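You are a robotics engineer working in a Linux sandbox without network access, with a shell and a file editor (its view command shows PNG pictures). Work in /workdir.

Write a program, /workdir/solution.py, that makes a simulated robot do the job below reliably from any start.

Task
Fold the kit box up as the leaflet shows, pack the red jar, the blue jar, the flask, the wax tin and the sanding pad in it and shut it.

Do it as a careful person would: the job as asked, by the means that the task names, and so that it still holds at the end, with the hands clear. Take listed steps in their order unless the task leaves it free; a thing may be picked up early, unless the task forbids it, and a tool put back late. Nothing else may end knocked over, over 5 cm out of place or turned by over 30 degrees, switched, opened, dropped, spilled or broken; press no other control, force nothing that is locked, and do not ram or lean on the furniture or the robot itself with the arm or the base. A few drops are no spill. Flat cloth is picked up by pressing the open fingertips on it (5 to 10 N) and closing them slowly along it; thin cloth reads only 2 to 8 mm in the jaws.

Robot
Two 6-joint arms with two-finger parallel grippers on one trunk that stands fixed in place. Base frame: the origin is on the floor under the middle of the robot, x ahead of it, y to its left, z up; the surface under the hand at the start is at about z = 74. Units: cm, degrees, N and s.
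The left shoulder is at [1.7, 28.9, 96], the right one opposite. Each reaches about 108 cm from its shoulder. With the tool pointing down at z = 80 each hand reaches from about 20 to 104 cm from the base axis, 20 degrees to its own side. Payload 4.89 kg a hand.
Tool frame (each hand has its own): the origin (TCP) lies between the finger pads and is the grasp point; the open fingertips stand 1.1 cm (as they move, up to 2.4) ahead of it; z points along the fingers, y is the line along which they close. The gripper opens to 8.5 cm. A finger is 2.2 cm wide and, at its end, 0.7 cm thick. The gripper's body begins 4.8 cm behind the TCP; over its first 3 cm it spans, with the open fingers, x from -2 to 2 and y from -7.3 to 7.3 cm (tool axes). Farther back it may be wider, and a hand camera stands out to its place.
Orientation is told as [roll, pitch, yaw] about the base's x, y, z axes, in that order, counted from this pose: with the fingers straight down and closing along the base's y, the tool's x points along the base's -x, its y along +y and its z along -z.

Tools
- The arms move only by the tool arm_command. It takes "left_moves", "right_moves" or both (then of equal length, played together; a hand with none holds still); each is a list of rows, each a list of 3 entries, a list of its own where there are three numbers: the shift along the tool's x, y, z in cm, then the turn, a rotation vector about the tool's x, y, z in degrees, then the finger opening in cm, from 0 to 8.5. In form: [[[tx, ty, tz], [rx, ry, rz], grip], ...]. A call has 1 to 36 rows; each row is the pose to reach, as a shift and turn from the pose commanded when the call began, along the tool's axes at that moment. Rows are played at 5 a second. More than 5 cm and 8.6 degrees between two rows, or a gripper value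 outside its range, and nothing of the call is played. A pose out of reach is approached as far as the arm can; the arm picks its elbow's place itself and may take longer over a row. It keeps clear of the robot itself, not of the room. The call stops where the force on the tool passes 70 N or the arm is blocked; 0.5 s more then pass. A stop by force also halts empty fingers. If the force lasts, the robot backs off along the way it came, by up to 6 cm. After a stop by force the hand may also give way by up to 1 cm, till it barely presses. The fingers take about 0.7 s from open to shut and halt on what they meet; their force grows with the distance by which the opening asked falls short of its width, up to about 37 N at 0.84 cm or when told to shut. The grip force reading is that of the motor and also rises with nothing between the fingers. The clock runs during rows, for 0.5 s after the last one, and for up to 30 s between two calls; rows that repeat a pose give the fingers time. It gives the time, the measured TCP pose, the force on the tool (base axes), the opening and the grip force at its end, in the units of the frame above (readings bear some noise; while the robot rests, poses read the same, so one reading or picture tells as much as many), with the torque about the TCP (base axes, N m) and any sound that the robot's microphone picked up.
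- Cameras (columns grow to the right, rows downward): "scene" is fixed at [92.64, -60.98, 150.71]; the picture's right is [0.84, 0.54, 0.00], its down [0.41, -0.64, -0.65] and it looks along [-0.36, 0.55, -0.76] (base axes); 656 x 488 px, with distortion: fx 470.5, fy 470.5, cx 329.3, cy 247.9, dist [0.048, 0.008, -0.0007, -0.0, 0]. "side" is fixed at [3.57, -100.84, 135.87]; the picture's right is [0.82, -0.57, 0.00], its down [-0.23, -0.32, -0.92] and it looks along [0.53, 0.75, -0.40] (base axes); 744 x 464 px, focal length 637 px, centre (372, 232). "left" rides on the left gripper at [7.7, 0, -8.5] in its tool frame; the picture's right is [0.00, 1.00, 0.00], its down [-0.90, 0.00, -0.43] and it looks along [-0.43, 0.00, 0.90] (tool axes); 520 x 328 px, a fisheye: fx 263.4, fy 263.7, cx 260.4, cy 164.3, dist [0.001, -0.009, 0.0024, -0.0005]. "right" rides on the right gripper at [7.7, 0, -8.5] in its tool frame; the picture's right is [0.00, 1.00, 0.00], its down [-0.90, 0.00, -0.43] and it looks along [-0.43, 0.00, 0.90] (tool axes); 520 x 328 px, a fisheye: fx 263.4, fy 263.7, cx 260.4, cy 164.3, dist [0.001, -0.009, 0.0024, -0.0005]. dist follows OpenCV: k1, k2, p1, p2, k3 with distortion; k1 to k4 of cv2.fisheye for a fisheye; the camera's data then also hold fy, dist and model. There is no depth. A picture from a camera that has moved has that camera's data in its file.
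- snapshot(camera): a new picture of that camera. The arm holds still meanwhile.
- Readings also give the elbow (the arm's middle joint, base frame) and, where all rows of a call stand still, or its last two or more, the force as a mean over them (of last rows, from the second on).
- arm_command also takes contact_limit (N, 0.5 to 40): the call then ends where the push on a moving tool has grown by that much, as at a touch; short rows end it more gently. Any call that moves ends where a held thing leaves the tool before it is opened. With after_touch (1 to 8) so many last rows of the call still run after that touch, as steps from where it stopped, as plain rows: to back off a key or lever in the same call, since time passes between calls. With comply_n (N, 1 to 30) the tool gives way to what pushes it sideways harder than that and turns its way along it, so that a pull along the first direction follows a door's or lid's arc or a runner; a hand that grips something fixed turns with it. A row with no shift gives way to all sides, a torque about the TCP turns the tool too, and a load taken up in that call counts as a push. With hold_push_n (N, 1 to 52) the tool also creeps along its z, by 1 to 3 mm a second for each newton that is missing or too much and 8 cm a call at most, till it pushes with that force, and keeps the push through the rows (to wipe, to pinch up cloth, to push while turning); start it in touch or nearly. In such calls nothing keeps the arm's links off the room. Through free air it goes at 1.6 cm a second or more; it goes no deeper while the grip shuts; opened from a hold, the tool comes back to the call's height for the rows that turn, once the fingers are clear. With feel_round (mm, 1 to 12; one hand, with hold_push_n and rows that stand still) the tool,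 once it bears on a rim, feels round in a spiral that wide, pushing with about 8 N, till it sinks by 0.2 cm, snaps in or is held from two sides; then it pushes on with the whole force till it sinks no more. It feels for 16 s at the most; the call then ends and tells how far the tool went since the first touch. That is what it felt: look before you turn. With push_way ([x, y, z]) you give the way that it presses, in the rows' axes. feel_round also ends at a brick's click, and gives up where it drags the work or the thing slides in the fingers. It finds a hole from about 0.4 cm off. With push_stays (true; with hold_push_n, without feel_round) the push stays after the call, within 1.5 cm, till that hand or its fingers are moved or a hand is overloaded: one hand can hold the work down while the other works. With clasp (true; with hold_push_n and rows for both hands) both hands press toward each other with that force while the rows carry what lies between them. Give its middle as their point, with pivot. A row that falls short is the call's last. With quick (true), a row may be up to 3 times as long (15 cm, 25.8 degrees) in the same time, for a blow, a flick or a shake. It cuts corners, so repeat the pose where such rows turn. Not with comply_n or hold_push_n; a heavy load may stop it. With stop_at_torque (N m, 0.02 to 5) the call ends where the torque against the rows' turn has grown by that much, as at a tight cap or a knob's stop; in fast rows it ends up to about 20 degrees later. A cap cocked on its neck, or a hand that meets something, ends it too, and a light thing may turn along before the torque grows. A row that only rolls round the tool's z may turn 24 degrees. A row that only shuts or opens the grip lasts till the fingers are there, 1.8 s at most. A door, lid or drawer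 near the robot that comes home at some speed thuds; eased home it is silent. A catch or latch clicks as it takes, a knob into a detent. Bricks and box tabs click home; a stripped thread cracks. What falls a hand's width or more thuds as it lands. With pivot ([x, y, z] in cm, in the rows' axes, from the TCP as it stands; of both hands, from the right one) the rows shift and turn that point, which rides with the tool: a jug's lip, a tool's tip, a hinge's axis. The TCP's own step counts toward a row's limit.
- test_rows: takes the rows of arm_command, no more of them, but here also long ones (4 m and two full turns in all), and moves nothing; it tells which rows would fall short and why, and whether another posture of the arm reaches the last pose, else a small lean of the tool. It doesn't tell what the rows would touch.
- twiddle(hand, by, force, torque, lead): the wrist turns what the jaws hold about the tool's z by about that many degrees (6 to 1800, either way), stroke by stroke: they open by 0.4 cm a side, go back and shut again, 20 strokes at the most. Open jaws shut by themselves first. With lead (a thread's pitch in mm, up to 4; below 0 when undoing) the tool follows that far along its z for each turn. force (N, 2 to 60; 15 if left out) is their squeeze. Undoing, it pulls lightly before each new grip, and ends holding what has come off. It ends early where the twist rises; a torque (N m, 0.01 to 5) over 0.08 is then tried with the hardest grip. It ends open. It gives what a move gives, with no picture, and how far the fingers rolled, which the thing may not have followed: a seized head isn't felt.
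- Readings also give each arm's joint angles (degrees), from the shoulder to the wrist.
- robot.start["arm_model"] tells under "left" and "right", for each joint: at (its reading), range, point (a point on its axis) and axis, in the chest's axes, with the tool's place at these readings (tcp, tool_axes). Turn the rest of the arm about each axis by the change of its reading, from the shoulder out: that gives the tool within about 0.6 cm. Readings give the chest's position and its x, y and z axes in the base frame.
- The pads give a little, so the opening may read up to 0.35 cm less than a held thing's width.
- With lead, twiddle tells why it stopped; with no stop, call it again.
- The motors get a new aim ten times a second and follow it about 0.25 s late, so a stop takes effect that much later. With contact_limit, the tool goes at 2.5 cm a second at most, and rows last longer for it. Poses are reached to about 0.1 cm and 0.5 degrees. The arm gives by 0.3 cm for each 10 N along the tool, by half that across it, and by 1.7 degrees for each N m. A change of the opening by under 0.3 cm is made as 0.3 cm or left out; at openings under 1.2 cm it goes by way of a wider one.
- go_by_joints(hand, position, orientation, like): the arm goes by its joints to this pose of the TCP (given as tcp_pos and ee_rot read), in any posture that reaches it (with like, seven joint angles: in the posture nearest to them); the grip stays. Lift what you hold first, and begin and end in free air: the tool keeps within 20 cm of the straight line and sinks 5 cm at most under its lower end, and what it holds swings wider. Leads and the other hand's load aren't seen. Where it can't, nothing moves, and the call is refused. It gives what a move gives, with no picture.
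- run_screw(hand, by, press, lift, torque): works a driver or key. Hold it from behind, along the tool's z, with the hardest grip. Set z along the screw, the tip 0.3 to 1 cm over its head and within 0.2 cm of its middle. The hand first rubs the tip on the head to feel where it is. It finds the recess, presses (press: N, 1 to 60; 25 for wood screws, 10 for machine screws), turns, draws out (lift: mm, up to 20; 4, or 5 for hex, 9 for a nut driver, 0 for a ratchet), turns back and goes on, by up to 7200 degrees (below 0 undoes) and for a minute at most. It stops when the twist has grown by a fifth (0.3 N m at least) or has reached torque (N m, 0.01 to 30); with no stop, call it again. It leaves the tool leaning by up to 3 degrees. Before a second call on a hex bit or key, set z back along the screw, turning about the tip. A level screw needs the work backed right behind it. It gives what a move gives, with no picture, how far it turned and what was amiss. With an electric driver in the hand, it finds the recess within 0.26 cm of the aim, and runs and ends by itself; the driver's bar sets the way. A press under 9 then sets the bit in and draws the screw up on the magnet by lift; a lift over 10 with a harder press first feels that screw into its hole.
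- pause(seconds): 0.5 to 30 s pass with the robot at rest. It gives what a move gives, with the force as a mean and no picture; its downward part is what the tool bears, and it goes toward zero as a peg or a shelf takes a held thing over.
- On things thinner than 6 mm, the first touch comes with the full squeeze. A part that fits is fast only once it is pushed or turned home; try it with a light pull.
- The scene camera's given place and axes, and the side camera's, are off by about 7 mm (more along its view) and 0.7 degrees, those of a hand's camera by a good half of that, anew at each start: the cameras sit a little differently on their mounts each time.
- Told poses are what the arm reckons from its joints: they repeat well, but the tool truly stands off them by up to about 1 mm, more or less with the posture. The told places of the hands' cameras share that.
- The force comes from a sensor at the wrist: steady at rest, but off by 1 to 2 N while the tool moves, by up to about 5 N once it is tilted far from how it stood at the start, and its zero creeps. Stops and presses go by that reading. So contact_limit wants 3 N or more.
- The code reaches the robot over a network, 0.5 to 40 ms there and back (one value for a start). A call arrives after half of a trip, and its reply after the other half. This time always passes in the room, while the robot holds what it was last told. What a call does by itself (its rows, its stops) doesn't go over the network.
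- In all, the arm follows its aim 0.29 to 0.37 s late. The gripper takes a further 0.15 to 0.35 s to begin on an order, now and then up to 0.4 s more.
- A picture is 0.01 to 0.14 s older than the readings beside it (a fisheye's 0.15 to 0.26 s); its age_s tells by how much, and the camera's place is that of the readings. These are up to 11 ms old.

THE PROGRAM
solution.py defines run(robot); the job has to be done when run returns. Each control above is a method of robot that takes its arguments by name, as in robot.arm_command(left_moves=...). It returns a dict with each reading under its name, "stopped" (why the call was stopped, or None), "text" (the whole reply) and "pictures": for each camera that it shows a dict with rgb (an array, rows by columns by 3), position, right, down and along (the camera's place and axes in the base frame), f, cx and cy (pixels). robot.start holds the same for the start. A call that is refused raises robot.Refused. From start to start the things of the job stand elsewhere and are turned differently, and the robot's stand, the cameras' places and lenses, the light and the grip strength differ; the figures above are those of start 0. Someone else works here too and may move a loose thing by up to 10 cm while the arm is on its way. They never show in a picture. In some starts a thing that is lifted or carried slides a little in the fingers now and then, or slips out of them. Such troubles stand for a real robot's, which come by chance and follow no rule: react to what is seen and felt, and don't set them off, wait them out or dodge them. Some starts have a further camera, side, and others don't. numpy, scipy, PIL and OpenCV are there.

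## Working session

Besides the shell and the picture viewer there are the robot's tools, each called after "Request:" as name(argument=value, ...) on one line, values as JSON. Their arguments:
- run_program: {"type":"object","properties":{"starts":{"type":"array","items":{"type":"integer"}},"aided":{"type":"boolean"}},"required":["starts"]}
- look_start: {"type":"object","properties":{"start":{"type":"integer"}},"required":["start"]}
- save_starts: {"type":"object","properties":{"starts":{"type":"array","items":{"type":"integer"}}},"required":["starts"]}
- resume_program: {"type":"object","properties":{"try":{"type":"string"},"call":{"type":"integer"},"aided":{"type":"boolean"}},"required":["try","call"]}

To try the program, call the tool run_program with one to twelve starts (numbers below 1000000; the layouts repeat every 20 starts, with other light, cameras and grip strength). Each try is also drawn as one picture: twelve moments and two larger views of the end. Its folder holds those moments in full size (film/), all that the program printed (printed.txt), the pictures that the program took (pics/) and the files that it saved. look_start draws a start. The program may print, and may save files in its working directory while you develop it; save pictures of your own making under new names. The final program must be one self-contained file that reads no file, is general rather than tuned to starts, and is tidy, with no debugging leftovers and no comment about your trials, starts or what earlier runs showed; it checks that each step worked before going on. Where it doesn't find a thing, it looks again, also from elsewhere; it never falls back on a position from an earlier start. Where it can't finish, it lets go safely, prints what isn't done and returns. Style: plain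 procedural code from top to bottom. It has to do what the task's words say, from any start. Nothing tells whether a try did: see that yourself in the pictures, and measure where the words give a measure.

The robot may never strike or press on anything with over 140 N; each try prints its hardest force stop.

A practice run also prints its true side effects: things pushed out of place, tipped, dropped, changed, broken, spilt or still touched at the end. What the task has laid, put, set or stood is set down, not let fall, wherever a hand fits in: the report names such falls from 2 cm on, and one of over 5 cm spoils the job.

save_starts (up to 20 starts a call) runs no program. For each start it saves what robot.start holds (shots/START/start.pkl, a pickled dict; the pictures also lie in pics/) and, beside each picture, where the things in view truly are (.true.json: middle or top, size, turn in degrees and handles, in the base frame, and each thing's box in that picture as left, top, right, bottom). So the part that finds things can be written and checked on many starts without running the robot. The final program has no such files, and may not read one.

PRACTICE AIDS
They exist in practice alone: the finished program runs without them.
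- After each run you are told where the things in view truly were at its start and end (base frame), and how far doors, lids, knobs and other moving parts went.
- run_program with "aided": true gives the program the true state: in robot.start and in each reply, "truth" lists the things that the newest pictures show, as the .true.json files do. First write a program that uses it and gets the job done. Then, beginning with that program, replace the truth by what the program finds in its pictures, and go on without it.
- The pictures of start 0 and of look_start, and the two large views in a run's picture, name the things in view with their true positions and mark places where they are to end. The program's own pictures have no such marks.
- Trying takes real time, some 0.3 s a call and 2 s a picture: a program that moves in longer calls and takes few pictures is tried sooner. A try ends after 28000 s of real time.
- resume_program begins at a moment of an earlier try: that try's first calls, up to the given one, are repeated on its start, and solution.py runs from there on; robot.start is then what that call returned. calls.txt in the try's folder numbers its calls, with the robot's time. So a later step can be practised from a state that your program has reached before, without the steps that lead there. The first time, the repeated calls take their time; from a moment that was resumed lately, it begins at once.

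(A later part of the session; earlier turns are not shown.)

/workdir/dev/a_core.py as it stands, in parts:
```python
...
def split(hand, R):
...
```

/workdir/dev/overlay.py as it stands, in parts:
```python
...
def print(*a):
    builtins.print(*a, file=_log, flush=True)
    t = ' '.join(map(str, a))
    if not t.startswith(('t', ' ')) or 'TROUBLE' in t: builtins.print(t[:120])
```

Request:
run_program(starts=[1,2,3,5,6,11,17,19], aided=true)

```text
start 1: the program ran to its end; ended at 331 s after 173 calls; force stops 0; side effects: kitbox is still touched; picture: runs/039_start1/film.png
truly, at the start (base frame, cm): kit box middle [64.6, -5.5, 74.1], turned -7.0 degrees; red jar middle [59.2, -33.4, 75.5], turned 49.0 degrees; kit box inside top [64.7, -5.3, 74.3], turned -7.0 degrees; blue jar middle [77.0, -31.5, 75.5], turned 126.0 degrees; flask middle [46.6, -39.8, 75.1], turned 41.0 degrees; wax tin middle [69.4, 39.1, 75.0], turned -144.0 degrees; sanding pad middle [52.0, 31.2, 75.1], turned -171.0 degrees; kit box left lid wing middle [56.2, 17.5, 74.1], turned to 0.0 degrees (shut 90.0, open 0.0); kit box left back ear middle [53.7, 6.8, 74.1], turned to 0.0 degrees (shut 90.0, open 0.0); kit box lid middle [67.4, 15.7, 74.1], turned to 0.0 degrees (shut 90.0, open 0.0); kit box back wall middle [66.1, 5.4, 74.1], turned to -0.0 degrees (shut 90.0, open 0.0); kit box left side middle [52.3, -3.9, 74.1], turned to 0.0 degrees (shut 90.0, open 0.0); kit box lid flap middle [68.7, 25.5, 74.1], turned to 0.0 degrees (shut 90.0, open 0.0); kit box inner wall middle [62.4, -22.4, 74.1], turned to -0.0 degrees (shut 90.0, open 0.0); kit box right lid wing middle [78.7, 14.6, 74.1], turned to 0.0 degrees (shut 90.0, open 0.0); kit box wall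 top middle [62.8, -19.4, 74.1], turned to -0.0 degrees (shut 90.0, open 0.0)
truly, at the end (base frame, cm): kit box middle [65.3, -5.5, 74.1], turned -9.0 degrees; red jar middle [58.9, -41.0, 75.5], turned 49.0 degrees; kit box inside top [65.3, -5.4, 74.3], turned -9.0 degrees; blue jar middle [77.0, -31.5, 75.5], turned 126.0 degrees; flask middle [46.6, -39.8, 75.1], turned 41.0 degrees; wax tin middle [69.4, 39.1, 75.0], turned -144.0 degrees; sanding pad middle [52.0, 31.2, 75.1], turned -171.0 degrees; kit box back wall middle [67.1, 5.2, 74.1], turned to 0.0 degrees (shut 90.0, open 0.0); kit box left back ear middle [59.9, 3.4, 76.9], turned to 87.3 degrees (shut 90.0, open 0.0); kit box right back ear middle [73.2, 1.3, 76.9], turned to 86.5 degrees (shut 90.0, open 0.0); kit box left side middle [55.8, -4.0, 76.9], turned to 89.8 degrees (shut 90.0, open 0.0); kit box right side middle [74.8, -7.1, 76.9], turned to 90.0 degrees (shut 90.0, open 0.0); kit box inner wall middle [64.1, -12.9, 76.9], turned to 85.1 degrees (shut 90.0, open 0.0); kit box front wall middle [64.0, -13.6, 76.9], turned to 89.5 degrees (shut 90.0, open 0.0); kit box wall top middle [64.1, -13.3, 79.6], turned to 94.2 degrees (shut 90.0, open 0.0); kit box left front ear middle [57.4, -12.2, 76.9], turned to 89.6 degrees (shut 90.0, open 0.0)
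truly, parts that move: kit box left lid wing turns from 90 (shut) to 0 (open) degrees: 0 at the start, 0 to 0 on the way, 0 at the end; kit box left back ear turns from 90 (shut) to 0 (open) degrees: 0 at the start, -56.3 to 151.1 on the way, 87.3 at the end; kit box lid turns from 90 (shut) to 0 (open) degrees: 0 at the start, 0 to 0 on the way, -0 at the end; kit box back wall turns from 90 (shut) to 0 (open) degrees: -0 at the start, -0 to -0 on the way, 0 at the end; kit box left side turns from 90 (shut) to 0 (open) degrees: 0 at the start, 0 to 154.2 on the way, 89.8 at the end; kit box lid flap turns from 90 (shut) to 0 (open) degrees: 0 at the start, 0 to 0 on the way, 0 at the end; kit box inner wall turns from 90 (shut) to 0 (open) degrees: -0 at the start, -0 to 108.4 on the way, 85.1 at the end; kit box right lid wing turns from 90 (shut) to 0 (open) degrees: 0 at the start, 0 to 0 on the way, 0 at the end
Giving up: stop here. Still to do: fold the edges of the lid, raise the back wall, pack the box, shut the box.

start 2: the program ran to its end; ended at 336 s after 172 calls; force stops 0; side effects: kitbox is still touched; picture: runs/039_start2/film.png
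truly, at the start (base frame, cm): kit box middle [64.9, -7.9, 74.1], turned 0.0 degrees; red jar middle [53.6, -31.9, 75.5], turned -5.0 degrees; kit box inside top [64.9, -7.8, 74.3], turned 0.0 degrees; blue jar middle [74.5, -32.0, 75.5], turned 148.0 degrees; flask middle [63.7, -41.5, 75.1], turned 104.0 degrees; wax tin middle [59.8, 42.1, 75.0], turned 55.0 degrees; sanding pad middle [87.1, 36.9, 75.1], turned 71.0 degrees; kit box inner wall middle [64.8, -25.0, 74.1], turned to -0.0 degrees (shut 90.0, open 0.0); kit box wall top middle [64.8, -21.9, 74.1], turned to -0.0 degrees (shut 90.0, open 0.0); kit box right front ear middle [77.2, -18.7, 74.1], turned to -0.0 degrees (shut 90.0, open 0.0); kit box front wall middle [64.8, -18.9, 74.1], turned to -0.0 degrees (shut 90.0, open 0.0); kit box lid flap middle [64.9, 23.3, 74.1], turned to 0.0 degrees (shut 90.0, open 0.0); kit box lid middle [64.9, 13.4, 74.1], turned to 0.0 degrees (shut 90.0, open 0.0); kit box left lid wing middle [53.6, 13.8, 74.1], turned to 0.0 degrees (shut 90.0, open 0.0); kit box left front ear middle [52.4, -18.7, 74.1], turned to -0.0 degrees (shut 90.0, open 0.0); scrap tray middle [71.5, -63.0, 75.6], turned -90.0 degrees
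truly, at the end (base frame, cm): kit box middle [65.4, -8.0, 74.1], turned -1.0 degrees; red jar middle [53.6, -31.9, 75.5], turned -5.0 degrees; kit box inside top [65.4, -7.8, 74.3], turned -1.0 degrees; blue jar middle [74.5, -32.0, 75.5], turned 148.0 degrees; flask middle [63.7, -44.0, 75.1], turned -180.0 degrees; wax tin middle [59.8, 42.1, 75.0], turned 55.0 degrees; sanding pad middle [87.1, 36.9, 75.1], turned 71.0 degrees; kit box back wall middle [65.7, 2.9, 74.1], turned to 0.0 degrees (shut 90.0, open 0.0); kit box right back ear middle [72.3, -0.2, 76.9], turned to 86.2 degrees (shut 90.0, open 0.0); kit box left back ear middle [58.9, 0.2, 76.9], turned to 86.5 degrees (shut 90.0, open 0.0); kit box right side middle [75.0, -8.2, 76.9], turned to 89.8 degrees (shut 90.0, open 0.0); kit box left side middle [55.7, -7.8, 76.9], turned to 89.9 degrees (shut 90.0, open 0.0); kit box inner wall middle [65.2, -15.5, 76.9], turned to 84.8 degrees (shut 90.0, open 0.0); kit box front wall middle [65.2, -16.2, 76.9], turned to 89.5 degrees (shut 90.0, open 0.0); kit box wall top middle [65.2, -15.8, 79.6], turned to 94.5 degrees (shut 90.0, open 0.0); kit box right front ear middle [71.9, -16.0, 76.9], turned to 89.6 degrees (shut 90.0, open 0.0)
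truly, parts that move: kit box inner wall turns from 90 (shut) to 0 (open) degrees: -0 at the start, -0 to 108.6 on the way, 84.8 at the end; kit box wall top turns from 90 (shut) to 0 (open) degrees: -0 at the start, -0 to 97.8 on the way, 94.5 at the end; kit box right front ear turns from 90 (shut) to 0 (open) degrees: -0 at the start, -42 to 151 on the way, 89.6 at the end; kit box front wall turns from 90 (shut) to 0 (open) degrees: -0 at the start, -0 to 90.5 on the way, 89.5 at the end; kit box lid flap turns from 90 (shut) to 0 (open) degrees: 0 at the start, 0 to 0 on the way, 0 at the end; kit box lid turns from 90 (shut) to 0 (open) degrees: 0 at the start, 0 to 0 on the way, -0 at the end; kit box left lid wing turns from 90 (shut) to 0 (open) degrees: 0 at the start, 0 to 0 on the way, 0 at the end; kit box left front ear turns from 90 (shut) to 0 (open) degrees: -0 at the start, -56.3 to 151 on the way, 89.6 at the end
Giving up: stop here. Still to do: fold the edges of the lid, raise the back wall, pack the box, shut the box.

start 3: the program ran to its end; ended at 342 s after 182 calls; force stops 0; side effects: kitbox is still touched; picture: runs/039_start3/film.png
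truly, at the start (base frame, cm): kit box middle [73.9, -4.6, 74.1], turned 1.0 degrees; red jar middle [62.1, -27.2, 75.5], turned 17.0 degrees; kit box inside top [73.9, -4.4, 74.3], turned 1.0 degrees; blue jar middle [91.2, -28.6, 75.5], turned -21.0 degrees; flask middle [76.5, -38.5, 75.1], turned 17.0 degrees; wax tin middle [60.6, 43.4, 75.0], turned -139.0 degrees; sanding pad middle [70.5, 35.8, 75.1], turned -177.0 degrees; kit box left lid wing middle [62.2, 16.9, 74.1], turned to 0.0 degrees (shut 90.0, open 0.0); kit box left back ear middle [61.3, 6.0, 74.1], turned to 0.0 degrees (shut 90.0, open 0.0); kit box inner wall middle [74.1, -21.7, 74.1], turned to -0.0 degrees (shut 90.0, open 0.0); kit box lid flap middle [73.4, 26.7, 74.1], turned to 0.0 degrees (shut 90.0, open 0.0); kit box wall top middle [74.0, -18.6, 74.1], turned to -0.0 degrees (shut 90.0, open 0.0); kit box lid middle [73.6, 16.7, 74.1], turned to 0.0 degrees (shut 90.0, open 0.0); kit box front wall middle [74.0, -15.5, 74.1], turned to -0.0 degrees (shut 90.0, open 0.0); kit box left front ear middle [61.6, -15.5, 74.1], turned to -0.0 degrees (shut 90.0, open 0.0); kit box back wall middle [73.7, 6.3, 74.1], turned to -0.0 degrees (shut 90.0, open 0.0)
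truly, at the end (base frame, cm): kit box middle [70.9, -3.1, 74.1], turned 6.0 degrees; red jar middle [62.1, -27.2, 75.5], turned 17.0 degrees; kit box inside top [70.9, -3.0, 74.3], turned 6.0 degrees; blue jar middle [91.2, -28.6, 75.5], turned -21.0 degrees; flask middle [76.5, -38.5, 75.1], turned 17.0 degrees; wax tin middle [60.6, 43.4, 75.0], turned -139.0 degrees; sanding pad middle [74.0, 40.1, 75.1], turned -180.0 degrees; kit box back wall middle [69.7, 7.7, 74.1], turned to 0.0 degrees (shut 90.0, open 0.0); kit box left back ear middle [63.4, 4.1, 76.9], turned to 86.8 degrees (shut 90.0, open 0.0); kit box right back ear middle [76.7, 5.5, 76.9], turned to 87.1 degrees (shut 90.0, open 0.0); kit box left side middle [61.3, -4.2, 76.9], turned to 90.1 degrees (shut 90.0, open 0.0); kit box right side middle [80.5, -2.1, 76.9], turned to 89.7 degrees (shut 90.0, open 0.0); kit box inner wall middle [71.7, -10.6, 76.9], turned to 85.1 degrees (shut 90.0, open 0.0); kit box front wall middle [71.8, -11.3, 76.9], turned to 89.5 degrees (shut 90.0, open 0.0); kit box wall top middle [71.7, -10.9, 79.6], turned to 94.2 degrees (shut 90.0, open 0.0); kit box left front ear middle [65.0, -11.7, 76.9], turned to 89.6 degrees (shut 90.0, open 0.0)
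truly, parts that move: kit box left lid wing turns from 90 (shut) to 0 (open) degrees: 0 at the start, 0 to 0.1 on the way, 0 at the end; kit box left back ear turns from 90 (shut) to 0 (open) degrees: 0 at the start, -57.2 to 150.9 on the way, 86.8 at the end; kit box inner wall turns from 90 (shut) to 0 (open) degrees: -0 at the start, -0 to 108.5 on the way, 85.1 at the end; kit box lid flap turns from 90 (shut) to 0 (open) degrees: 0 at the start, 0 to 0 on the way, 0 at the end; kit box wall top turns from 90 (shut) to 0 (open) degrees: -0 at the start, -0 to 98.3 on the way, 94.2 at the end; kit box lid turns from 90 (shut) to 0 (open) degrees: 0 at the start, 0 to 0 on the way, -0 at the end; kit box front wall turns from 90 (shut) to 0 (open) degrees: -0 at the start, -0 to 90.6 on the way, 89.5 at the end; kit box left front ear turns from 90 (shut) to 0 (open) degrees: -0 at the start, -57.2 to 153.8 on the way, 89.6 at the end
Giving up: stop here. Still to do: fold the edges of the lid, raise the back wall, pack the box, shut the box.

start 5: the program ran to its end; ended at 405 s after 203 calls; force stops 0; side effects: kitbox is still touched; picture: runs/039_start5/film.png
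truly, at the start (base frame, cm): kit box middle [56.5, -0.1, 74.1], turned 39.0 degrees; red jar middle [73.0, -19.2, 75.5], turned 83.0 degrees; kit box inside top [56.4, 0.0, 74.3], turned 39.0 degrees; blue jar middle [57.5, -29.6, 75.5], turned 149.0 degrees; flask middle [53.2, -38.0, 75.1], turned 142.0 degrees; wax tin middle [58.0, 36.3, 75.0], turned -137.0 degrees; sanding pad middle [68.1, 46.2, 75.1], turned 179.0 degrees; kit box left front ear middle [53.6, -16.2, 74.1], turned to -0.0 degrees (shut 90.0, open 0.0); kit box right back ear middle [59.5, 16.1, 74.1], turned to 0.0 degrees (shut 90.0, open 0.0); kit box right lid wing middle [51.9, 23.9, 74.1], turned to 0.0 degrees (shut 90.0, open 0.0); kit box left side middle [46.8, -7.8, 74.1], turned to 0.0 degrees (shut 90.0, open 0.0); kit box right side middle [66.3, 7.7, 74.1], turned to -0.0 degrees (shut 90.0, open 0.0); kit box wall top middle [65.3, -11.0, 74.1], turned to -0.0 degrees (shut 90.0, open 0.0); kit box front wall middle [63.4, -8.6, 74.1], turned to -0.0 degrees (shut 90.0, open 0.0); kit box inner wall middle [67.2, -13.4, 74.1], turned to -0.0 degrees (shut 90.0, open 0.0); kit box back wall middle [49.7, 8.5, 74.1], turned to -0.0 degrees (shut 90.0, open 0.0)
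truly, at the end (base frame, cm): kit box middle [59.3, 2.0, 74.1], turned 12.0 degrees; red jar middle [73.0, -19.2, 75.5], turned 83.0 degrees; kit box inside top [59.2, 2.1, 74.3], turned 12.0 degrees; blue jar middle [57.5, -29.6, 75.5], turned 149.0 degrees; flask middle [53.2, -38.0, 75.1], turned 142.0 degrees; wax tin middle [48.9, 45.0, 75.0], turned -140.0 degrees; sanding pad middle [68.1, 46.2, 75.1], turned 179.0 degrees; kit box back wall middle [57.0, 12.6, 74.1], turned to 0.0 degrees (shut 90.0, open 0.0); kit box right back ear middle [64.2, 11.1, 76.9], turned to 88.0 degrees (shut 90.0, open 0.0); kit box left back ear middle [51.0, 8.3, 76.9], turned to 87.1 degrees (shut 90.0, open 0.0); kit box right side middle [68.7, 4.0, 76.9], turned to 89.8 degrees (shut 90.0, open 0.0); kit box left side middle [49.8, -0.1, 76.9], turned to 90.0 degrees (shut 90.0, open 0.0); kit box inner wall middle [60.9, -5.3, 76.9], turned to 84.8 degrees (shut 90.0, open 0.0); kit box front wall middle [61.0, -6.0, 76.9], turned to 89.5 degrees (shut 90.0, open 0.0); kit box wall top middle [60.9, -5.7, 79.6], turned to 94.4 degrees (shut 90.0, open 0.0); kit box right front ear middle [67.5, -4.3, 76.9], turned to 89.6 degrees (shut 90.0, open 0.0)
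truly, parts that move: kit box left front ear turns from 90 (shut) to 0 (open) degrees: -0 at the start, -61.5 to 151.4 on the way, 89.6 at the end; kit box right back ear turns from 90 (shut) to 0 (open) degrees: 0 at the start, -51.3 to 152.5 on the way, 88 at the end; kit box right lid wing turns from 90 (shut) to 0 (open) degrees: 0 at the start, 0 to 0.1 on the way, 0.1 at the end; kit box left side turns from 90 (shut) to 0 (open) degrees: 0 at the start, 0 to 155.8 on the way, 90 at the end; kit box right side turns from 90 (shut) to 0 (open) degrees: -0 at the start, -0 to 152.9 on the way, 89.8 at the end; kit box wall top turns from 90 (shut) to 0 (open) degrees: -0 at the start, -0 to 98.3 on the way, 94.4 at the end; kit box front wall turns from 90 (shut) to 0 (open) degrees: -0 at the start, -0 to 90.5 on the way, 89.5 at the end; kit box inner wall turns from 90 (shut) to 0 (open) degrees: -0 at the start, -0 to 109.2 on the way, 84.8 at the end
Giving up: stop here. Still to do: fold the edges of the lid, raise the back wall, pack the box, shut the box.

start 6: the program ran to its end; ended at 469 s after 229 calls; force stops 1, the hardest at 70 N; side effects: kitbox is still touched; picture: runs/039_start6/film.png
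truly, at the start (base frame, cm): kit box middle [63.1, -9.9, 74.1], turned 2.0 degrees; red jar middle [50.9, -40.8, 75.5], turned -33.0 degrees; kit box inside top [63.1, -9.8, 74.3], turned 2.0 degrees; blue jar middle [63.4, -41.3, 75.5], turned 65.0 degrees; flask middle [77.8, -31.4, 75.1], turned 37.0 degrees; wax tin middle [53.8, 35.7, 75.0], turned 13.0 degrees; sanding pad middle [70.5, 36.4, 75.1], turned 175.0 degrees; kit box inner wall middle [63.7, -27.0, 74.1], turned to -0.0 degrees (shut 90.0, open 0.0); kit box left lid wing middle [50.9, 11.3, 74.1], turned to 0.0 degrees (shut 90.0, open 0.0); kit box left front ear middle [51.1, -21.2, 74.1], turned to -0.0 degrees (shut 90.0, open 0.0); kit box lid middle [62.3, 11.4, 74.1], turned to 0.0 degrees (shut 90.0, open 0.0); kit box wall top middle [63.6, -23.9, 74.1], turned to -0.0 degrees (shut 90.0, open 0.0); kit box left back ear middle [50.3, 0.3, 74.1], turned to 0.0 degrees (shut 90.0, open 0.0); kit box back wall middle [62.7, 1.0, 74.1], turned to -0.0 degrees (shut 90.0, open 0.0); kit box front wall middle [63.5, -20.9, 74.1], turned to -0.0 degrees (shut 90.0, open 0.0); kit box lid flap middle [61.9, 21.3, 74.1], turned to 0.0 degrees (shut 90.0, open 0.0)
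truly, at the end (base frame, cm): kit box middle [63.8, -10.1, 74.1], turned 2.0 degrees; red jar middle [50.9, -40.8, 75.5], turned -33.0 degrees; kit box inside top [63.8, -9.9, 74.3], turned 2.0 degrees; blue jar middle [61.9, -46.0, 75.5], turned 65.0 degrees; flask middle [77.8, -31.4, 75.1], turned 37.0 degrees; wax tin middle [53.8, 35.7, 75.0], turned 13.0 degrees; sanding pad middle [70.5, 36.4, 75.1], turned 175.0 degrees; kit box back wall middle [63.4, 0.8, 74.1], turned to 0.0 degrees (shut 90.0, open 0.0); kit box right back ear middle [70.3, -1.9, 76.9], turned to 86.4 degrees (shut 90.0, open 0.0); kit box left back ear middle [56.8, -2.3, 76.9], turned to 86.9 degrees (shut 90.0, open 0.0); kit box right side middle [73.4, -9.8, 76.9], turned to 89.4 degrees (shut 90.0, open 0.0); kit box left side middle [54.1, -10.4, 76.9], turned to 90.2 degrees (shut 90.0, open 0.0); kit box inner wall middle [64.0, -17.5, 76.9], turned to 87.4 degrees (shut 90.0, open 0.0); kit box front wall middle [64.0, -18.3, 76.9], turned to 89.5 degrees (shut 90.0, open 0.0); kit box wall top middle [64.0, -17.9, 79.6], turned to 91.9 degrees (shut 90.0, open 0.0); kit box right front ear middle [70.7, -17.7, 76.9], turned to 89.6 degrees (shut 90.0, open 0.0)
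truly, parts that move: kit box inner wall turns from 90 (shut) to 0 (open) degrees: -0 at the start, -0 to 108.7 on the way, 87.4 at the end; kit box left lid wing turns from 90 (shut) to 0 (open) degrees: 0 at the start, 0 to 0 on the way, 0 at the end; kit box left front ear turns from 90 (shut) to 0 (open) degrees: -0 at the start, -64.2 to 151.7 on the way, 89.6 at the end; kit box lid turns from 90 (shut) to 0 (open) degrees: 0 at the start, 0 to 0 on the way, -0 at the end; kit box wall top turns from 90 (shut) to 0 (open) degrees: -0 at the start, -0 to 98.2 on the way, 91.9 at the end; kit box left back ear turns from 90 (shut) to 0 (open) degrees: 0 at the start, -64.1 to 151.1 on the way, 86.9 at the end; kit box back wall turns from 90 (shut) to 0 (open) degrees: -0 at the start, -0 to -0 on the way, 0 at the end; kit box front wall turns from 90 (shut) to 0 (open) degrees: -0 at the start, -0 to 90.5 on the way, 89.5 at the end
Trying to raise the sides: the arm met something: stopped in row 10 (right hand): the force on the tool passed its limit
Giving up: stop here. Still to do: fold the edges of the lid, raise the back wall, pack the box, shut the box.

start 11: the program ran to its end; ended at 386 s after 192 calls; force stops 0; side effects: kitbox is still touched; picture: runs/039_start11/film.png
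truly, at the start (base frame, cm): kit box middle [54.3, -17.5, 74.1], turned 33.0 degrees; red jar middle [78.2, -28.4, 75.5], turned -38.0 degrees; kit box inside top [54.2, -17.3, 74.3], turned 33.0 degrees; blue jar middle [43.1, -41.5, 75.5], turned 146.0 degrees; flask middle [55.5, -49.4, 75.1], turned 31.0 degrees; wax tin middle [61.8, 25.9, 75.0], turned -150.0 degrees; sanding pad middle [54.7, 41.5, 75.1], turned 150.0 degrees; kit box right lid wing middle [52.1, 6.9, 74.1], turned to 0.0 degrees (shut 90.0, open 0.0); kit box right back ear middle [58.9, -1.7, 74.1], turned to 0.0 degrees (shut 90.0, open 0.0); kit box inner wall middle [63.5, -31.8, 74.1], turned to -0.0 degrees (shut 90.0, open 0.0); kit box lid middle [42.8, 0.5, 74.1], turned to -0.0 degrees (shut 90.0, open 0.0); kit box left front ear middle [49.7, -33.2, 74.1], turned to -0.0 degrees (shut 90.0, open 0.0); kit box wall top middle [61.9, -29.3, 74.1], turned to -0.0 degrees (shut 90.0, open 0.0); kit box lid flap middle [37.4, 8.8, 74.1], turned to 0.0 degrees (shut 90.0, open 0.0); kit box back wall middle [48.4, -8.3, 74.1], turned to -0.0 degrees (shut 90.0, open 0.0); kit box front wall middle [60.2, -26.7, 74.1], turned to -0.0 degrees (shut 90.0, open 0.0)
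truly, at the end (base frame, cm): kit box middle [54.8, -18.1, 74.1], turned 6.0 degrees; red jar middle [78.2, -28.4, 75.5], turned -38.0 degrees; kit box inside top [54.8, -18.0, 74.3], turned 6.0 degrees; blue jar middle [43.1, -41.5, 75.5], turned 146.0 degrees; flask middle [49.0, -50.0, 75.1], turned -1.0 degrees; wax tin middle [61.8, 25.9, 75.0], turned -150.0 degrees; sanding pad middle [54.7, 41.5, 75.1], turned 150.0 degrees; kit box back wall middle [53.7, -7.3, 74.1], turned to 0.0 degrees (shut 90.0, open 0.0); kit box left back ear middle [47.3, -10.9, 76.9], turned to 87.9 degrees (shut 90.0, open 0.0); kit box right back ear middle [60.7, -9.6, 76.9], turned to 87.2 degrees (shut 90.0, open 0.0); kit box left side middle [45.2, -19.1, 76.9], turned to 89.8 degrees (shut 90.0, open 0.0); kit box right side middle [64.4, -17.2, 76.9], turned to 89.4 degrees (shut 90.0, open 0.0); kit box inner wall middle [55.5, -25.6, 76.9], turned to 87.1 degrees (shut 90.0, open 0.0); kit box front wall middle [55.6, -26.3, 76.9], turned to 89.5 degrees (shut 90.0, open 0.0); kit box wall top middle [55.6, -26.0, 79.6], turned to 92.1 degrees (shut 90.0, open 0.0); kit box left front ear middle [48.9, -26.6, 76.9], turned to 89.6 degrees (shut 90.0, open 0.0)
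truly, parts that move: kit box right lid wing turns from 90 (shut) to 0 (open) degrees: 0 at the start, 0 to 0.1 on the way, 0.1 at the end; kit box right back ear turns from 90 (shut) to 0 (open) degrees: 0 at the start, -53.4 to 151.4 on the way, 87.2 at the end; kit box inner wall turns from 90 (shut) to 0 (open) degrees: -0 at the start, -0 to 108 on the way, 87.1 at the end; kit box lid turns from 90 (shut) to 0 (open) degrees: -0 at the start, -0 to -0 on the way, -0 at the end; kit box left front ear turns from 90 (shut) to 0 (open) degrees: -0 at the start, -54.8 to 151.6 on the way, 89.6 at the end; kit box wall top turns from 90 (shut) to 0 (open) degrees: -0 at the start, -0 to 98 on the way, 92.1 at the end; kit box lid flap turns from 90 (shut) to 0 (open) degrees: 0 at the start, 0 to 0 on the way, 0 at the end; kit box back wall turns from 90 (shut) to 0 (open) degrees: -0 at the start, -0 to -0 on the way, 0 at the end
Giving up: stop here. Still to do: fold the edges of the lid, raise the back wall, pack the box, shut the box.

start 17: the program ran to its end; ended at 340 s after 176 calls; force stops 0; side effects: kitbox is still touched; picture: runs/039_start17/film.png
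truly, at the start (base frame, cm): kit box middle [74.2, -7.7, 74.1], turned 149.0 degrees; red jar middle [65.7, -45.0, 75.5], turned 147.0 degrees; kit box inside top [74.1, -7.9, 74.3], turned 149.0 degrees; blue jar middle [89.1, -35.0, 75.5], turned -56.0 degrees; flask middle [78.9, -44.6, 75.1], turned 174.0 degrees; wax tin middle [83.5, 25.9, 75.0], turned 105.0 degrees; sanding pad middle [71.4, 35.3, 75.1], turned 64.0 degrees; kit box lid flap middle [58.3, -34.6, 74.1], turned to 0.0 degrees (shut 90.0, open 0.0); kit box left lid wing middle [72.9, -32.1, 74.1], turned to 0.0 degrees (shut 90.0, open 0.0); kit box right front ear middle [69.0, 7.9, 74.1], turned to -0.0 degrees (shut 90.0, open 0.0); kit box lid middle [63.3, -26.1, 74.1], turned to 0.0 degrees (shut 90.0, open 0.0); kit box right side middle [63.5, -1.4, 74.1], turned to 0.0 degrees (shut 90.0, open 0.0); kit box left back ear middle [79.4, -23.3, 74.1], turned to 0.0 degrees (shut 90.0, open 0.0); kit box back wall middle [68.6, -17.1, 74.1], turned to -0.0 degrees (shut 90.0, open 0.0); kit box right lid wing middle [53.4, -20.6, 74.1], turned to 0.0 degrees (shut 90.0, open 0.0); kit box front wall middle [79.8, 1.7, 74.1], turned to -0.0 degrees (shut 90.0, open 0.0)
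truly, at the end (base frame, cm): kit box middle [72.5, -4.0, 74.1], turned -179.0 degrees; red jar middle [65.7, -45.0, 75.5], turned 147.0 degrees; kit box inside top [72.5, -4.2, 74.3], turned -179.0 degrees; blue jar middle [89.1, -35.0, 75.5], turned -56.0 degrees; flask middle [78.9, -44.6, 75.1], turned 174.0 degrees; wax tin middle [83.5, 25.9, 75.0], turned 105.0 degrees; sanding pad middle [71.4, 35.3, 75.1], turned 64.0 degrees; kit box back wall middle [72.7, -15.0, 74.1], turned to 0.0 degrees (shut 90.0, open 0.0); kit box left back ear middle [79.4, -11.9, 76.9], turned to 87.0 degrees (shut 90.0, open 0.0); kit box right back ear middle [65.9, -12.1, 76.9], turned to 86.8 degrees (shut 90.0, open 0.0); kit box left side middle [82.1, -3.9, 76.9], turned to 89.4 degrees (shut 90.0, open 0.0); kit box right side middle [62.8, -4.2, 76.9], turned to 89.6 degrees (shut 90.0, open 0.0); kit box inner wall middle [72.3, 3.4, 76.9], turned to 87.9 degrees (shut 90.0, open 0.0); kit box front wall middle [72.3, 4.1, 76.9], turned to 89.5 degrees (shut 90.0, open 0.0); kit box wall top middle [72.3, 3.8, 79.6], turned to 91.4 degrees (shut 90.0, open 0.0); kit box left front ear middle [79.1, 3.9, 76.9], turned to 89.6 degrees (shut 90.0, open 0.0)
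truly, parts that move: kit box lid flap turns from 90 (shut) to 0 (open) degrees: 0 at the start, 0 to 0 on the way, 0 at the end; kit box left lid wing turns from 90 (shut) to 0 (open) degrees: 0 at the start, 0 to 0.1 on the way, 0.1 at the end; kit box right front ear turns from 90 (shut) to 0 (open) degrees: -0 at the start, -54.3 to 152.2 on the way, 89.6 at the end; kit box lid turns from 90 (shut) to 0 (open) degrees: 0 at the start, 0 to 0 on the way, -0 at the end; kit box right side turns from 90 (shut) to 0 (open) degrees: 0 at the start, 0 to 153.7 on the way, 89.6 at the end; kit box left back ear turns from 90 (shut) to 0 (open) degrees: 0 at the start, -40.2 to 149.9 on the way, 87 at the end; kit box back wall turns from 90 (shut) to 0 (open) degrees: -0 at the start, -0 to -0 on the way, 0 at the end; kit box right lid wing turns from 90 (shut) to 0 (open) degrees: 0 at the start, 0 to 0.1 on the way, 0.1 at the end
Giving up: stop here. Still to do: fold the edges of the lid, raise the back wall, pack the box, shut the box.

start 19: the program ran to its end; ended at 368 s after 183 calls; force stops 0; side effects: kitbox is still touched; picture: runs/039_start19/film.png
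truly, at the start (base frame, cm): kit box middle [52.5, -6.4, 74.1], turned 25.0 degrees; red jar middle [77.8, -36.9, 75.5], turned -26.0 degrees; kit box inside top [52.4, -6.3, 74.3], turned 25.0 degrees; blue jar middle [47.6, -42.0, 75.5], turned -63.0 degrees; flask middle [64.9, -34.7, 75.1], turned 17.0 degrees; wax tin middle [72.5, 22.9, 75.0], turned -51.0 degrees; sanding pad middle [55.0, 34.5, 75.1], turned 128.0 degrees; kit box inner wall middle [59.6, -21.9, 74.1], turned to -0.0 degrees (shut 90.0, open 0.0); kit box right lid wing middle [53.7, 18.0, 74.1], turned to 0.0 degrees (shut 90.0, open 0.0); kit box right back ear middle [59.2, 8.5, 74.1], turned to 0.0 degrees (shut 90.0, open 0.0); kit box wall top middle [58.4, -19.1, 74.1], turned to -0.0 degrees (shut 90.0, open 0.0); kit box lid middle [43.5, 12.9, 74.1], turned to -0.0 degrees (shut 90.0, open 0.0); kit box back wall middle [47.9, 3.5, 74.1], turned to -0.0 degrees (shut 90.0, open 0.0); kit box front wall middle [57.1, -16.3, 74.1], turned to -0.0 degrees (shut 90.0, open 0.0); kit box right side middle [63.8, -1.2, 74.1], turned to 0.0 degrees (shut 90.0, open 0.0); kit box lid flap middle [39.4, 22.0, 74.1], turned to 0.0 degrees (shut 90.0, open 0.0)
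truly, at the end (base frame, cm): kit box middle [53.9, -6.0, 74.1], turned 3.0 degrees; red jar middle [77.8, -36.9, 75.5], turned -26.0 degrees; kit box inside top [53.9, -5.9, 74.3], turned 3.0 degrees; blue jar middle [47.6, -42.0, 75.5], turned -63.0 degrees; flask middle [64.9, -34.7, 75.1], turned 17.0 degrees; wax tin middle [72.5, 22.9, 75.0], turned -51.0 degrees; sanding pad middle [55.0, 34.5, 75.1], turned 128.0 degrees; kit box back wall middle [53.2, 4.9, 74.1], turned to 0.0 degrees (shut 90.0, open 0.0); kit box left back ear middle [46.7, 1.5, 76.9], turned to 87.9 degrees (shut 90.0, open 0.0); kit box right back ear middle [60.1, 2.4, 76.9], turned to 85.5 degrees (shut 90.0, open 0.0); kit box left side middle [44.2, -6.6, 76.9], turned to 89.7 degrees (shut 90.0, open 0.0); kit box right side middle [63.5, -5.5, 76.9], turned to 89.7 degrees (shut 90.0, open 0.0); kit box inner wall middle [54.3, -13.5, 76.9], turned to 85.8 degrees (shut 90.0, open 0.0); kit box front wall middle [54.3, -14.2, 76.9], turned to 89.5 degrees (shut 90.0, open 0.0); kit box wall top middle [54.3, -13.9, 79.6], turned to 93.5 degrees (shut 90.0, open 0.0); kit box left front ear middle [47.6, -14.3, 76.9], turned to 89.6 degrees (shut 90.0, open 0.0)
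truly, parts that move: kit box inner wall turns from 90 (shut) to 0 (open) degrees: -0 at the start, -0 to 109.3 on the way, 85.8 at the end; kit box right lid wing turns from 90 (shut) to 0 (open) degrees: 0 at the start, 0 to 0.1 on the way, 0.1 at the end; kit box right back ear turns from 90 (shut) to 0 (open) degrees: 0 at the start, -45.8 to 149.4 on the way, 85.5 at the end; kit box wall top turns from 90 (shut) to 0 (open) degrees: -0 at the start, -0 to 97.7 on the way, 93.5 at the end; kit box lid turns from 90 (shut) to 0 (open) degrees: -0 at the start, -0 to -0 on the way, -0 at the end; kit box back wall turns from 90 (shut) to 0 (open) degrees: -0 at the start, -0 to -0 on the way, 0 at the end; kit box front wall turns from 90 (shut) to 0 (open) degrees: -0 at the start, -0 to 90.5 on the way, 89.5 at the end; kit box right side turns from 90 (shut) to 0 (open) degrees: 0 at the start, 0 to 151.4 on the way, 89.7 at the end
Giving up: stop here. Still to do: fold the edges of the lid, raise the back wall, pack the box, shut the box.
```

```bash
cd /workdir && for s in 1 2 3 5 6 11 17 19; do echo "== $s"; grep -E 'STOP|TROUBLE|!!|heard|pinch (1.6|1.0|0 )|pinched' runs/039_start$s/log.txt | grep -v 'stop here' | cut -c1-110; done; grep -B14 -A2 'passed its' runs/039_start6/log.txt | head -18 | cut -c1-150
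```

```text
== 1
    . t311 pinch 1.6 -1 tip [-0.08 -7.5   1.21] F [-2.2 -2.7  4.2] g 2.04 inner=87 top=80 front=90
    . t313 pinch 1.0 1 tip [-0.07 -7.68  1.2 ] F [-0.6  1.1  3.9] g 1.68 inner=96 top=75 front=89
    . t315 pinch 0 3 tip [-0.07 -7.83  1.2 ] F [ 0.4 -3.2  3.7] g 1.32 inner=105 top=70 front=90
    . t316 pinched tip [-0.07 -8.02  1.15] F [-2.2 -7.6  6.9] g 0.92 inner=108 top=72 front=90
   t325 heard: click, click
== 2
    . t316 pinch 1.6 -1 tip [ 0.12 -7.47  1.32] F [ 0.6 -2.4  7.8] g 1.96 inner=88 top=79 front=90
    . t318 pinch 1.0 1 tip [ 0.1  -7.66  1.36] F [-0.3  1.7  5.8] g 1.64 inner=96 top=75 front=89
    . t319 pinch 0 3 tip [ 0.08 -7.93  1.31] F [ 0.6 -4.5  5.3] g 1.08 inner=108 top=70 front=90
    . t320 pinched tip [ 0.09 -7.98  1.27] F [-1.3 -7.2  7.4] g 0.92 inner=109 top=72 front=90
   t329 heard: click, click
== 3
   t313 STOP stopped in row 20 (right hand): the held thing left the tool; the commanded pose is now the measu
    . t322 pinch 1.6 -1 tip [ 0.12 -7.55  1.3 ] F [-1.5 -0.4  4.8] g 1.91 inner=90 top=78 front=90
    . t324 pinch 1.0 1 tip [ 0.11 -7.88  1.32] F [1.2 0.6 5.4] g 1.21 inner=106 top=70 front=90
    . t326 pinch 0 3 tip [ 0.12 -8.    1.31] F [ 0.3 -0.1  5.1] g 0.97 inner=108 top=72 front=90
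    . t326 pinched tip [ 0.12 -8.    1.29] F [-0.2 -5.8  5.9] g 0.94 inner=107 top=73 front=90
   t335 heard: click, click
== 5
    . t384 pinch 1.6 -1 tip [ 0.07 -7.47  1.22] F [ 1.3 -1.6  6.4] g 1.89 top=77 front=90 inner=91
    . t386 pinch 1.0 1 tip [ 0.09 -7.64  1.24] F [-1.6  0.3  5.6] g 1.54 top=72 front=89 inner=101
    . t388 pinch 0 3 tip [ 0.07 -7.9   1.22] F [ 0.1 -2.8  2.9] g 0.96 top=71 front=90 inner=109
    . t389 pinched tip [ 0.09 -7.94  1.2 ] F [ 1.5 -7.1  5.5] g 0.93 top=73 front=90 inner=107
   t398 heard: click, click
== 6
   t250 STOP stopped in row 10 (right hand): the force on the tool passed its limit at 70 N (the readings are 
    . t448 pinch 1.6 -1 tip [ 0.04 -7.46  1.19] F [-0.5 -0.3  4.4] g 1.92 inner=91 top=77 front=90
    . t450 pinch 1.0 1 tip [ 0.05 -7.65  1.2 ] F [-0.3  2.1  4.2] g 1.48 inner=101 top=72 front=89
    . t452 pinch 0 3 tip [ 0.05 -7.92  1.18] F [ 0.2 -2.   2.9] g 0.99 inner=109 top=71 front=90
    . t453 pinched tip [ 0.06 -7.94  1.16] F [-0.3 -3.7  6.4] g 0.91 inner=107 top=73 front=90
   t462 heard: click, click
== 11
   t354 STOP stopped in row 20 (right hand): the held thing left the tool; the commanded pose is now the measu
   t360 STOP stopped in row 3 (right hand): the held thing left the tool; the commanded pose is now the measur
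    . t366 pinch 1.6 -1 tip [ 0.07 -7.45  1.17] F [0.5 2.  3.9] g 1.84 inner=94 top=76 front=89
    . t368 pinch 1.0 1 tip [ 0.1  -7.65  1.18] F [-0.1  5.6  4.8] g 1.37 inner=104 top=71 front=90
    . t369 pinch 0 3 tip [ 0.06 -7.82  1.14] F [-1.   2.6  4.9] g 0.97 inner=108 top=72 front=90
    . t370 pinched tip [ 0.07 -7.85  1.13] F [-2.5  0.8  5.7] g 0.94 inner=107 top=74 front=90
   t380 heard: click, click
== 17
   t312 STOP stopped in row 20 (left hand): the held thing left the tool; the commanded pose is now the measur
    . t321 pinch 1.6 -1 tip [-0.04 -7.44  1.25] F [0.5 3.  4.7] g 1.76 front=90 top=75 inner=95
   t322 heard: click, click
   t322 STOP stopped in row 2 (left hand): the held thing left the tool; the commanded pose is now the measure
    . t323 pinch 1.0 1 tip [-0.03 -7.8   1.02] F [-0.9  0.8  1.9] g 1.01 front=90 top=81 inner=99
    . t324 pinch 0 3 tip [-0.03 -7.81  0.99] F [0.5 5.4 0.4] g 1.01 front=90 top=82 inner=99
    . t326 pinched tip [-0.03 -7.84  0.98] F [-1.8 -1.7  2.1] g 0.92 front=90 top=82 inner=98
== 19
   t338 STOP stopped in row 20 (right hand): the held thing left the tool; the commanded pose is now the measu
    . t347 pinch 1.6 -1 tip [ 0.05 -7.54  1.3 ] F [-1.1 -1.5  6.6] g 1.87 inner=91 top=77 front=90
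    . t349 pinch 1.0 1 tip [ 0.05 -7.77  1.28] F [ 0.  -0.6  6.4] g 1.39 inner=103 top=71 front=90
    . t350 pinch 0 3 tip [ 0.07 -7.97  1.26] F [ 3.6 -1.1  5.7] g 0.96 inner=109 top=71 front=90
    . t352 pinched tip [ 0.07 -7.98  1.25] F [-0.2 -7.2  8.3] g 0.91 inner=108 top=72 front=90
   t361 heard: click, click
      t219 l [ 0.47 10.01 23.98] F[-0.3 -0.7  0.1] g8.53 r [ 0.11 -3.    0.29] F[-1.3 -1.2 49. ] g0.0 
  t219 look11 err [ 0.07 -0.07 -0.35] fs:87/86
      t222 l [-13.66   9.06   9.06] F[-0.4 -0.2  0.3] g0.0 r [ 0.03 -2.99  0.29] F[-1.  -1.1 49.1] g0.0 
      t223 l [-13.71   9.06   6.53] F[-0.1 -0.5  0.8] g0.0 r [ 0.03 -2.99  0.29] F[-1.6 -0.9 49.7] g0.0 
      t225 l [-13.68   9.07   2.01] F[-0.7  0.   0.7] g0.0 r [ 0.03 -2.99  0.29] F[-1.4 -1.2 49.5] g0.0 
      t230 l [-6.59  5.03  1.99] F[-0.5  0.5  1. ] g0.0 r [ 0.03 -2.98  0.29] F[-1.1 -0.8 49.2] g0.0 
      t234 l [-6.58  4.99  2.05] F[-0.2  0.3  1.1] g0.0 r [ 0.03 -2.98  0.29] F[-1.  -1.  49.1] g0.0 
      t236 l [-6.75 10.84  9.01] F[-0.8 -1.1  0.2] g0.0 r [ 0.03 -2.98  0.29] F[-0.5 -1.2 48.7] g0.0 
      t240 l [ 0.52 10.01 24.04] F[-0.9 -0.7  0.5] g8.53 r [ 0.03 -2.98  0.29] F[-0.7 -1.  49.2] g0.0 
      t241 l [ 0.51 10.01 24.03] F[-0.6 -0.6  0.5] g8.53 r [ 0.03 -2.98  0.29] F[-1.  -0.9 49.2] g0.0 
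  t241 look12 err [ 0.1  -0.07 -0.34] nbe:87/87
      t244 l [13.65  9.08  8.96] F[-0.8 -0.2  0.4] g0.0 r [ 0.   -2.98  0.29] F[-1.  -1.1 49.5] g0.0 
      t245 l [13.65  9.07  6.55] F[-0.1 -0.2  0.1] g0.0 r [ 0.   -2.98  0.29] F[-0.9 -1.1 49.4] g0.0 
      t248 l [13.65  9.04  2.03] F[-0.5 -0.4  0.2] g0.0 r [ 0.01 -2.98  0.29] F[-0.9 -1.2 49.4] g0.0 
   t250 STOP stopped in row 10 (right hand): the force on the tool passed its limit at 70 N (the readings are fro
      t250 l [ 8.56 11.79  2.06] F[ 0.1 -0.7  0.5] g0.0 r [-0.07 -3.03  0.45] F[-0.3 -1.2  6.4] g0.0 
Trying to raise the sides: the arm met something: stopped in row 10 (right hand): the force on the tool passed its limit at 70 N (the readings are fro
      t253 l [ 8.48 11.79  9.1 ] F[-0.8 -0.5  0.2] g0.0 r [-0.04 -3.09  0.42] F[-0.4 -2.3  5.6] g0.0 
```

```bash
cd /workdir && python3 - <<'E'
import re,numpy as np
for s in (1,2,3,5,6,11,17,19):
    best=[]
    for l in open(f'runs/039_start{s}/log.txt'):
        m=re.findall(r'F\[([^\]]*)\]',l)
        if l.startswith('      t') and len(m)==2:
            F=[np.array(x.split(),float) for x in m]
            best.append((max(np.linalg.norm(f) for f in F),l.split()[0],F))
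    best.sort(key=lambda b:-b[0])
    print(s,[(round(b[0]),b[1]) for b in best[:6]],best[0][2])
E
```

```text
1 [(51, 't63'), (51, 't64'), (51, 't68'), (50, 't70'), (50, 't71'), (50, 't61')] [array([-0.4,  0.7,  0.2]), array([-13.1,  -0.3,  49.4])]
2 [(51, 't35'), (51, 't33'), (51, 't40'), (51, 't36'), (50, 't42'), (50, 't44')] [array([-0.2,  0.3, -0.2]), array([-12.1,  -0.9,  49.7])]
3 [(52, 't80'), (52, 't86'), (51, 't85'), (51, 't81'), (51, 't79'), (51, 't88')] [array([-0.2, -0.2,  0.2]), array([-13.4,  -2.1,  49.8])]
5 [(54, 't126'), (54, 't127'), (54, 't130'), (53, 't133'), (53, 't131'), (53, 't134')] [array([-0.1,  0.3, -0.2]), array([-13.8,  -6. ,  51.9])]
6 [(52, 't280'), (51, 't278'), (51, 't282'), (51, 't289'), (51, 't287'), (51, 't286')] [array([-1.3,  0.3,  0. ]), array([-12.8,  -0.7,  49.9])]
11 [(51, 't105'), (51, 't155'), (51, 't107'), (51, 't112'), (50, 't152'), (50, 't154')] [array([ 0. , -0.3,  1.2]), array([-10.5,   2.5,  49.5])]
17 [(52, 't74'), (51, 't72'), (51, 't80'), (51, 't75'), (51, 't82'), (50, 't79')] [array([ 0. , -0.4,  0. ]), array([-13.1,  -1.8,  49.8])]
19 [(51, 't100'), (51, 't137'), (51, 't101'), (51, 't93'), (51, 't139'), (51, 't142')] [array([ 0. ,  0.1, -0.1]), array([-12.4,  -1.7,  49.3])]
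```

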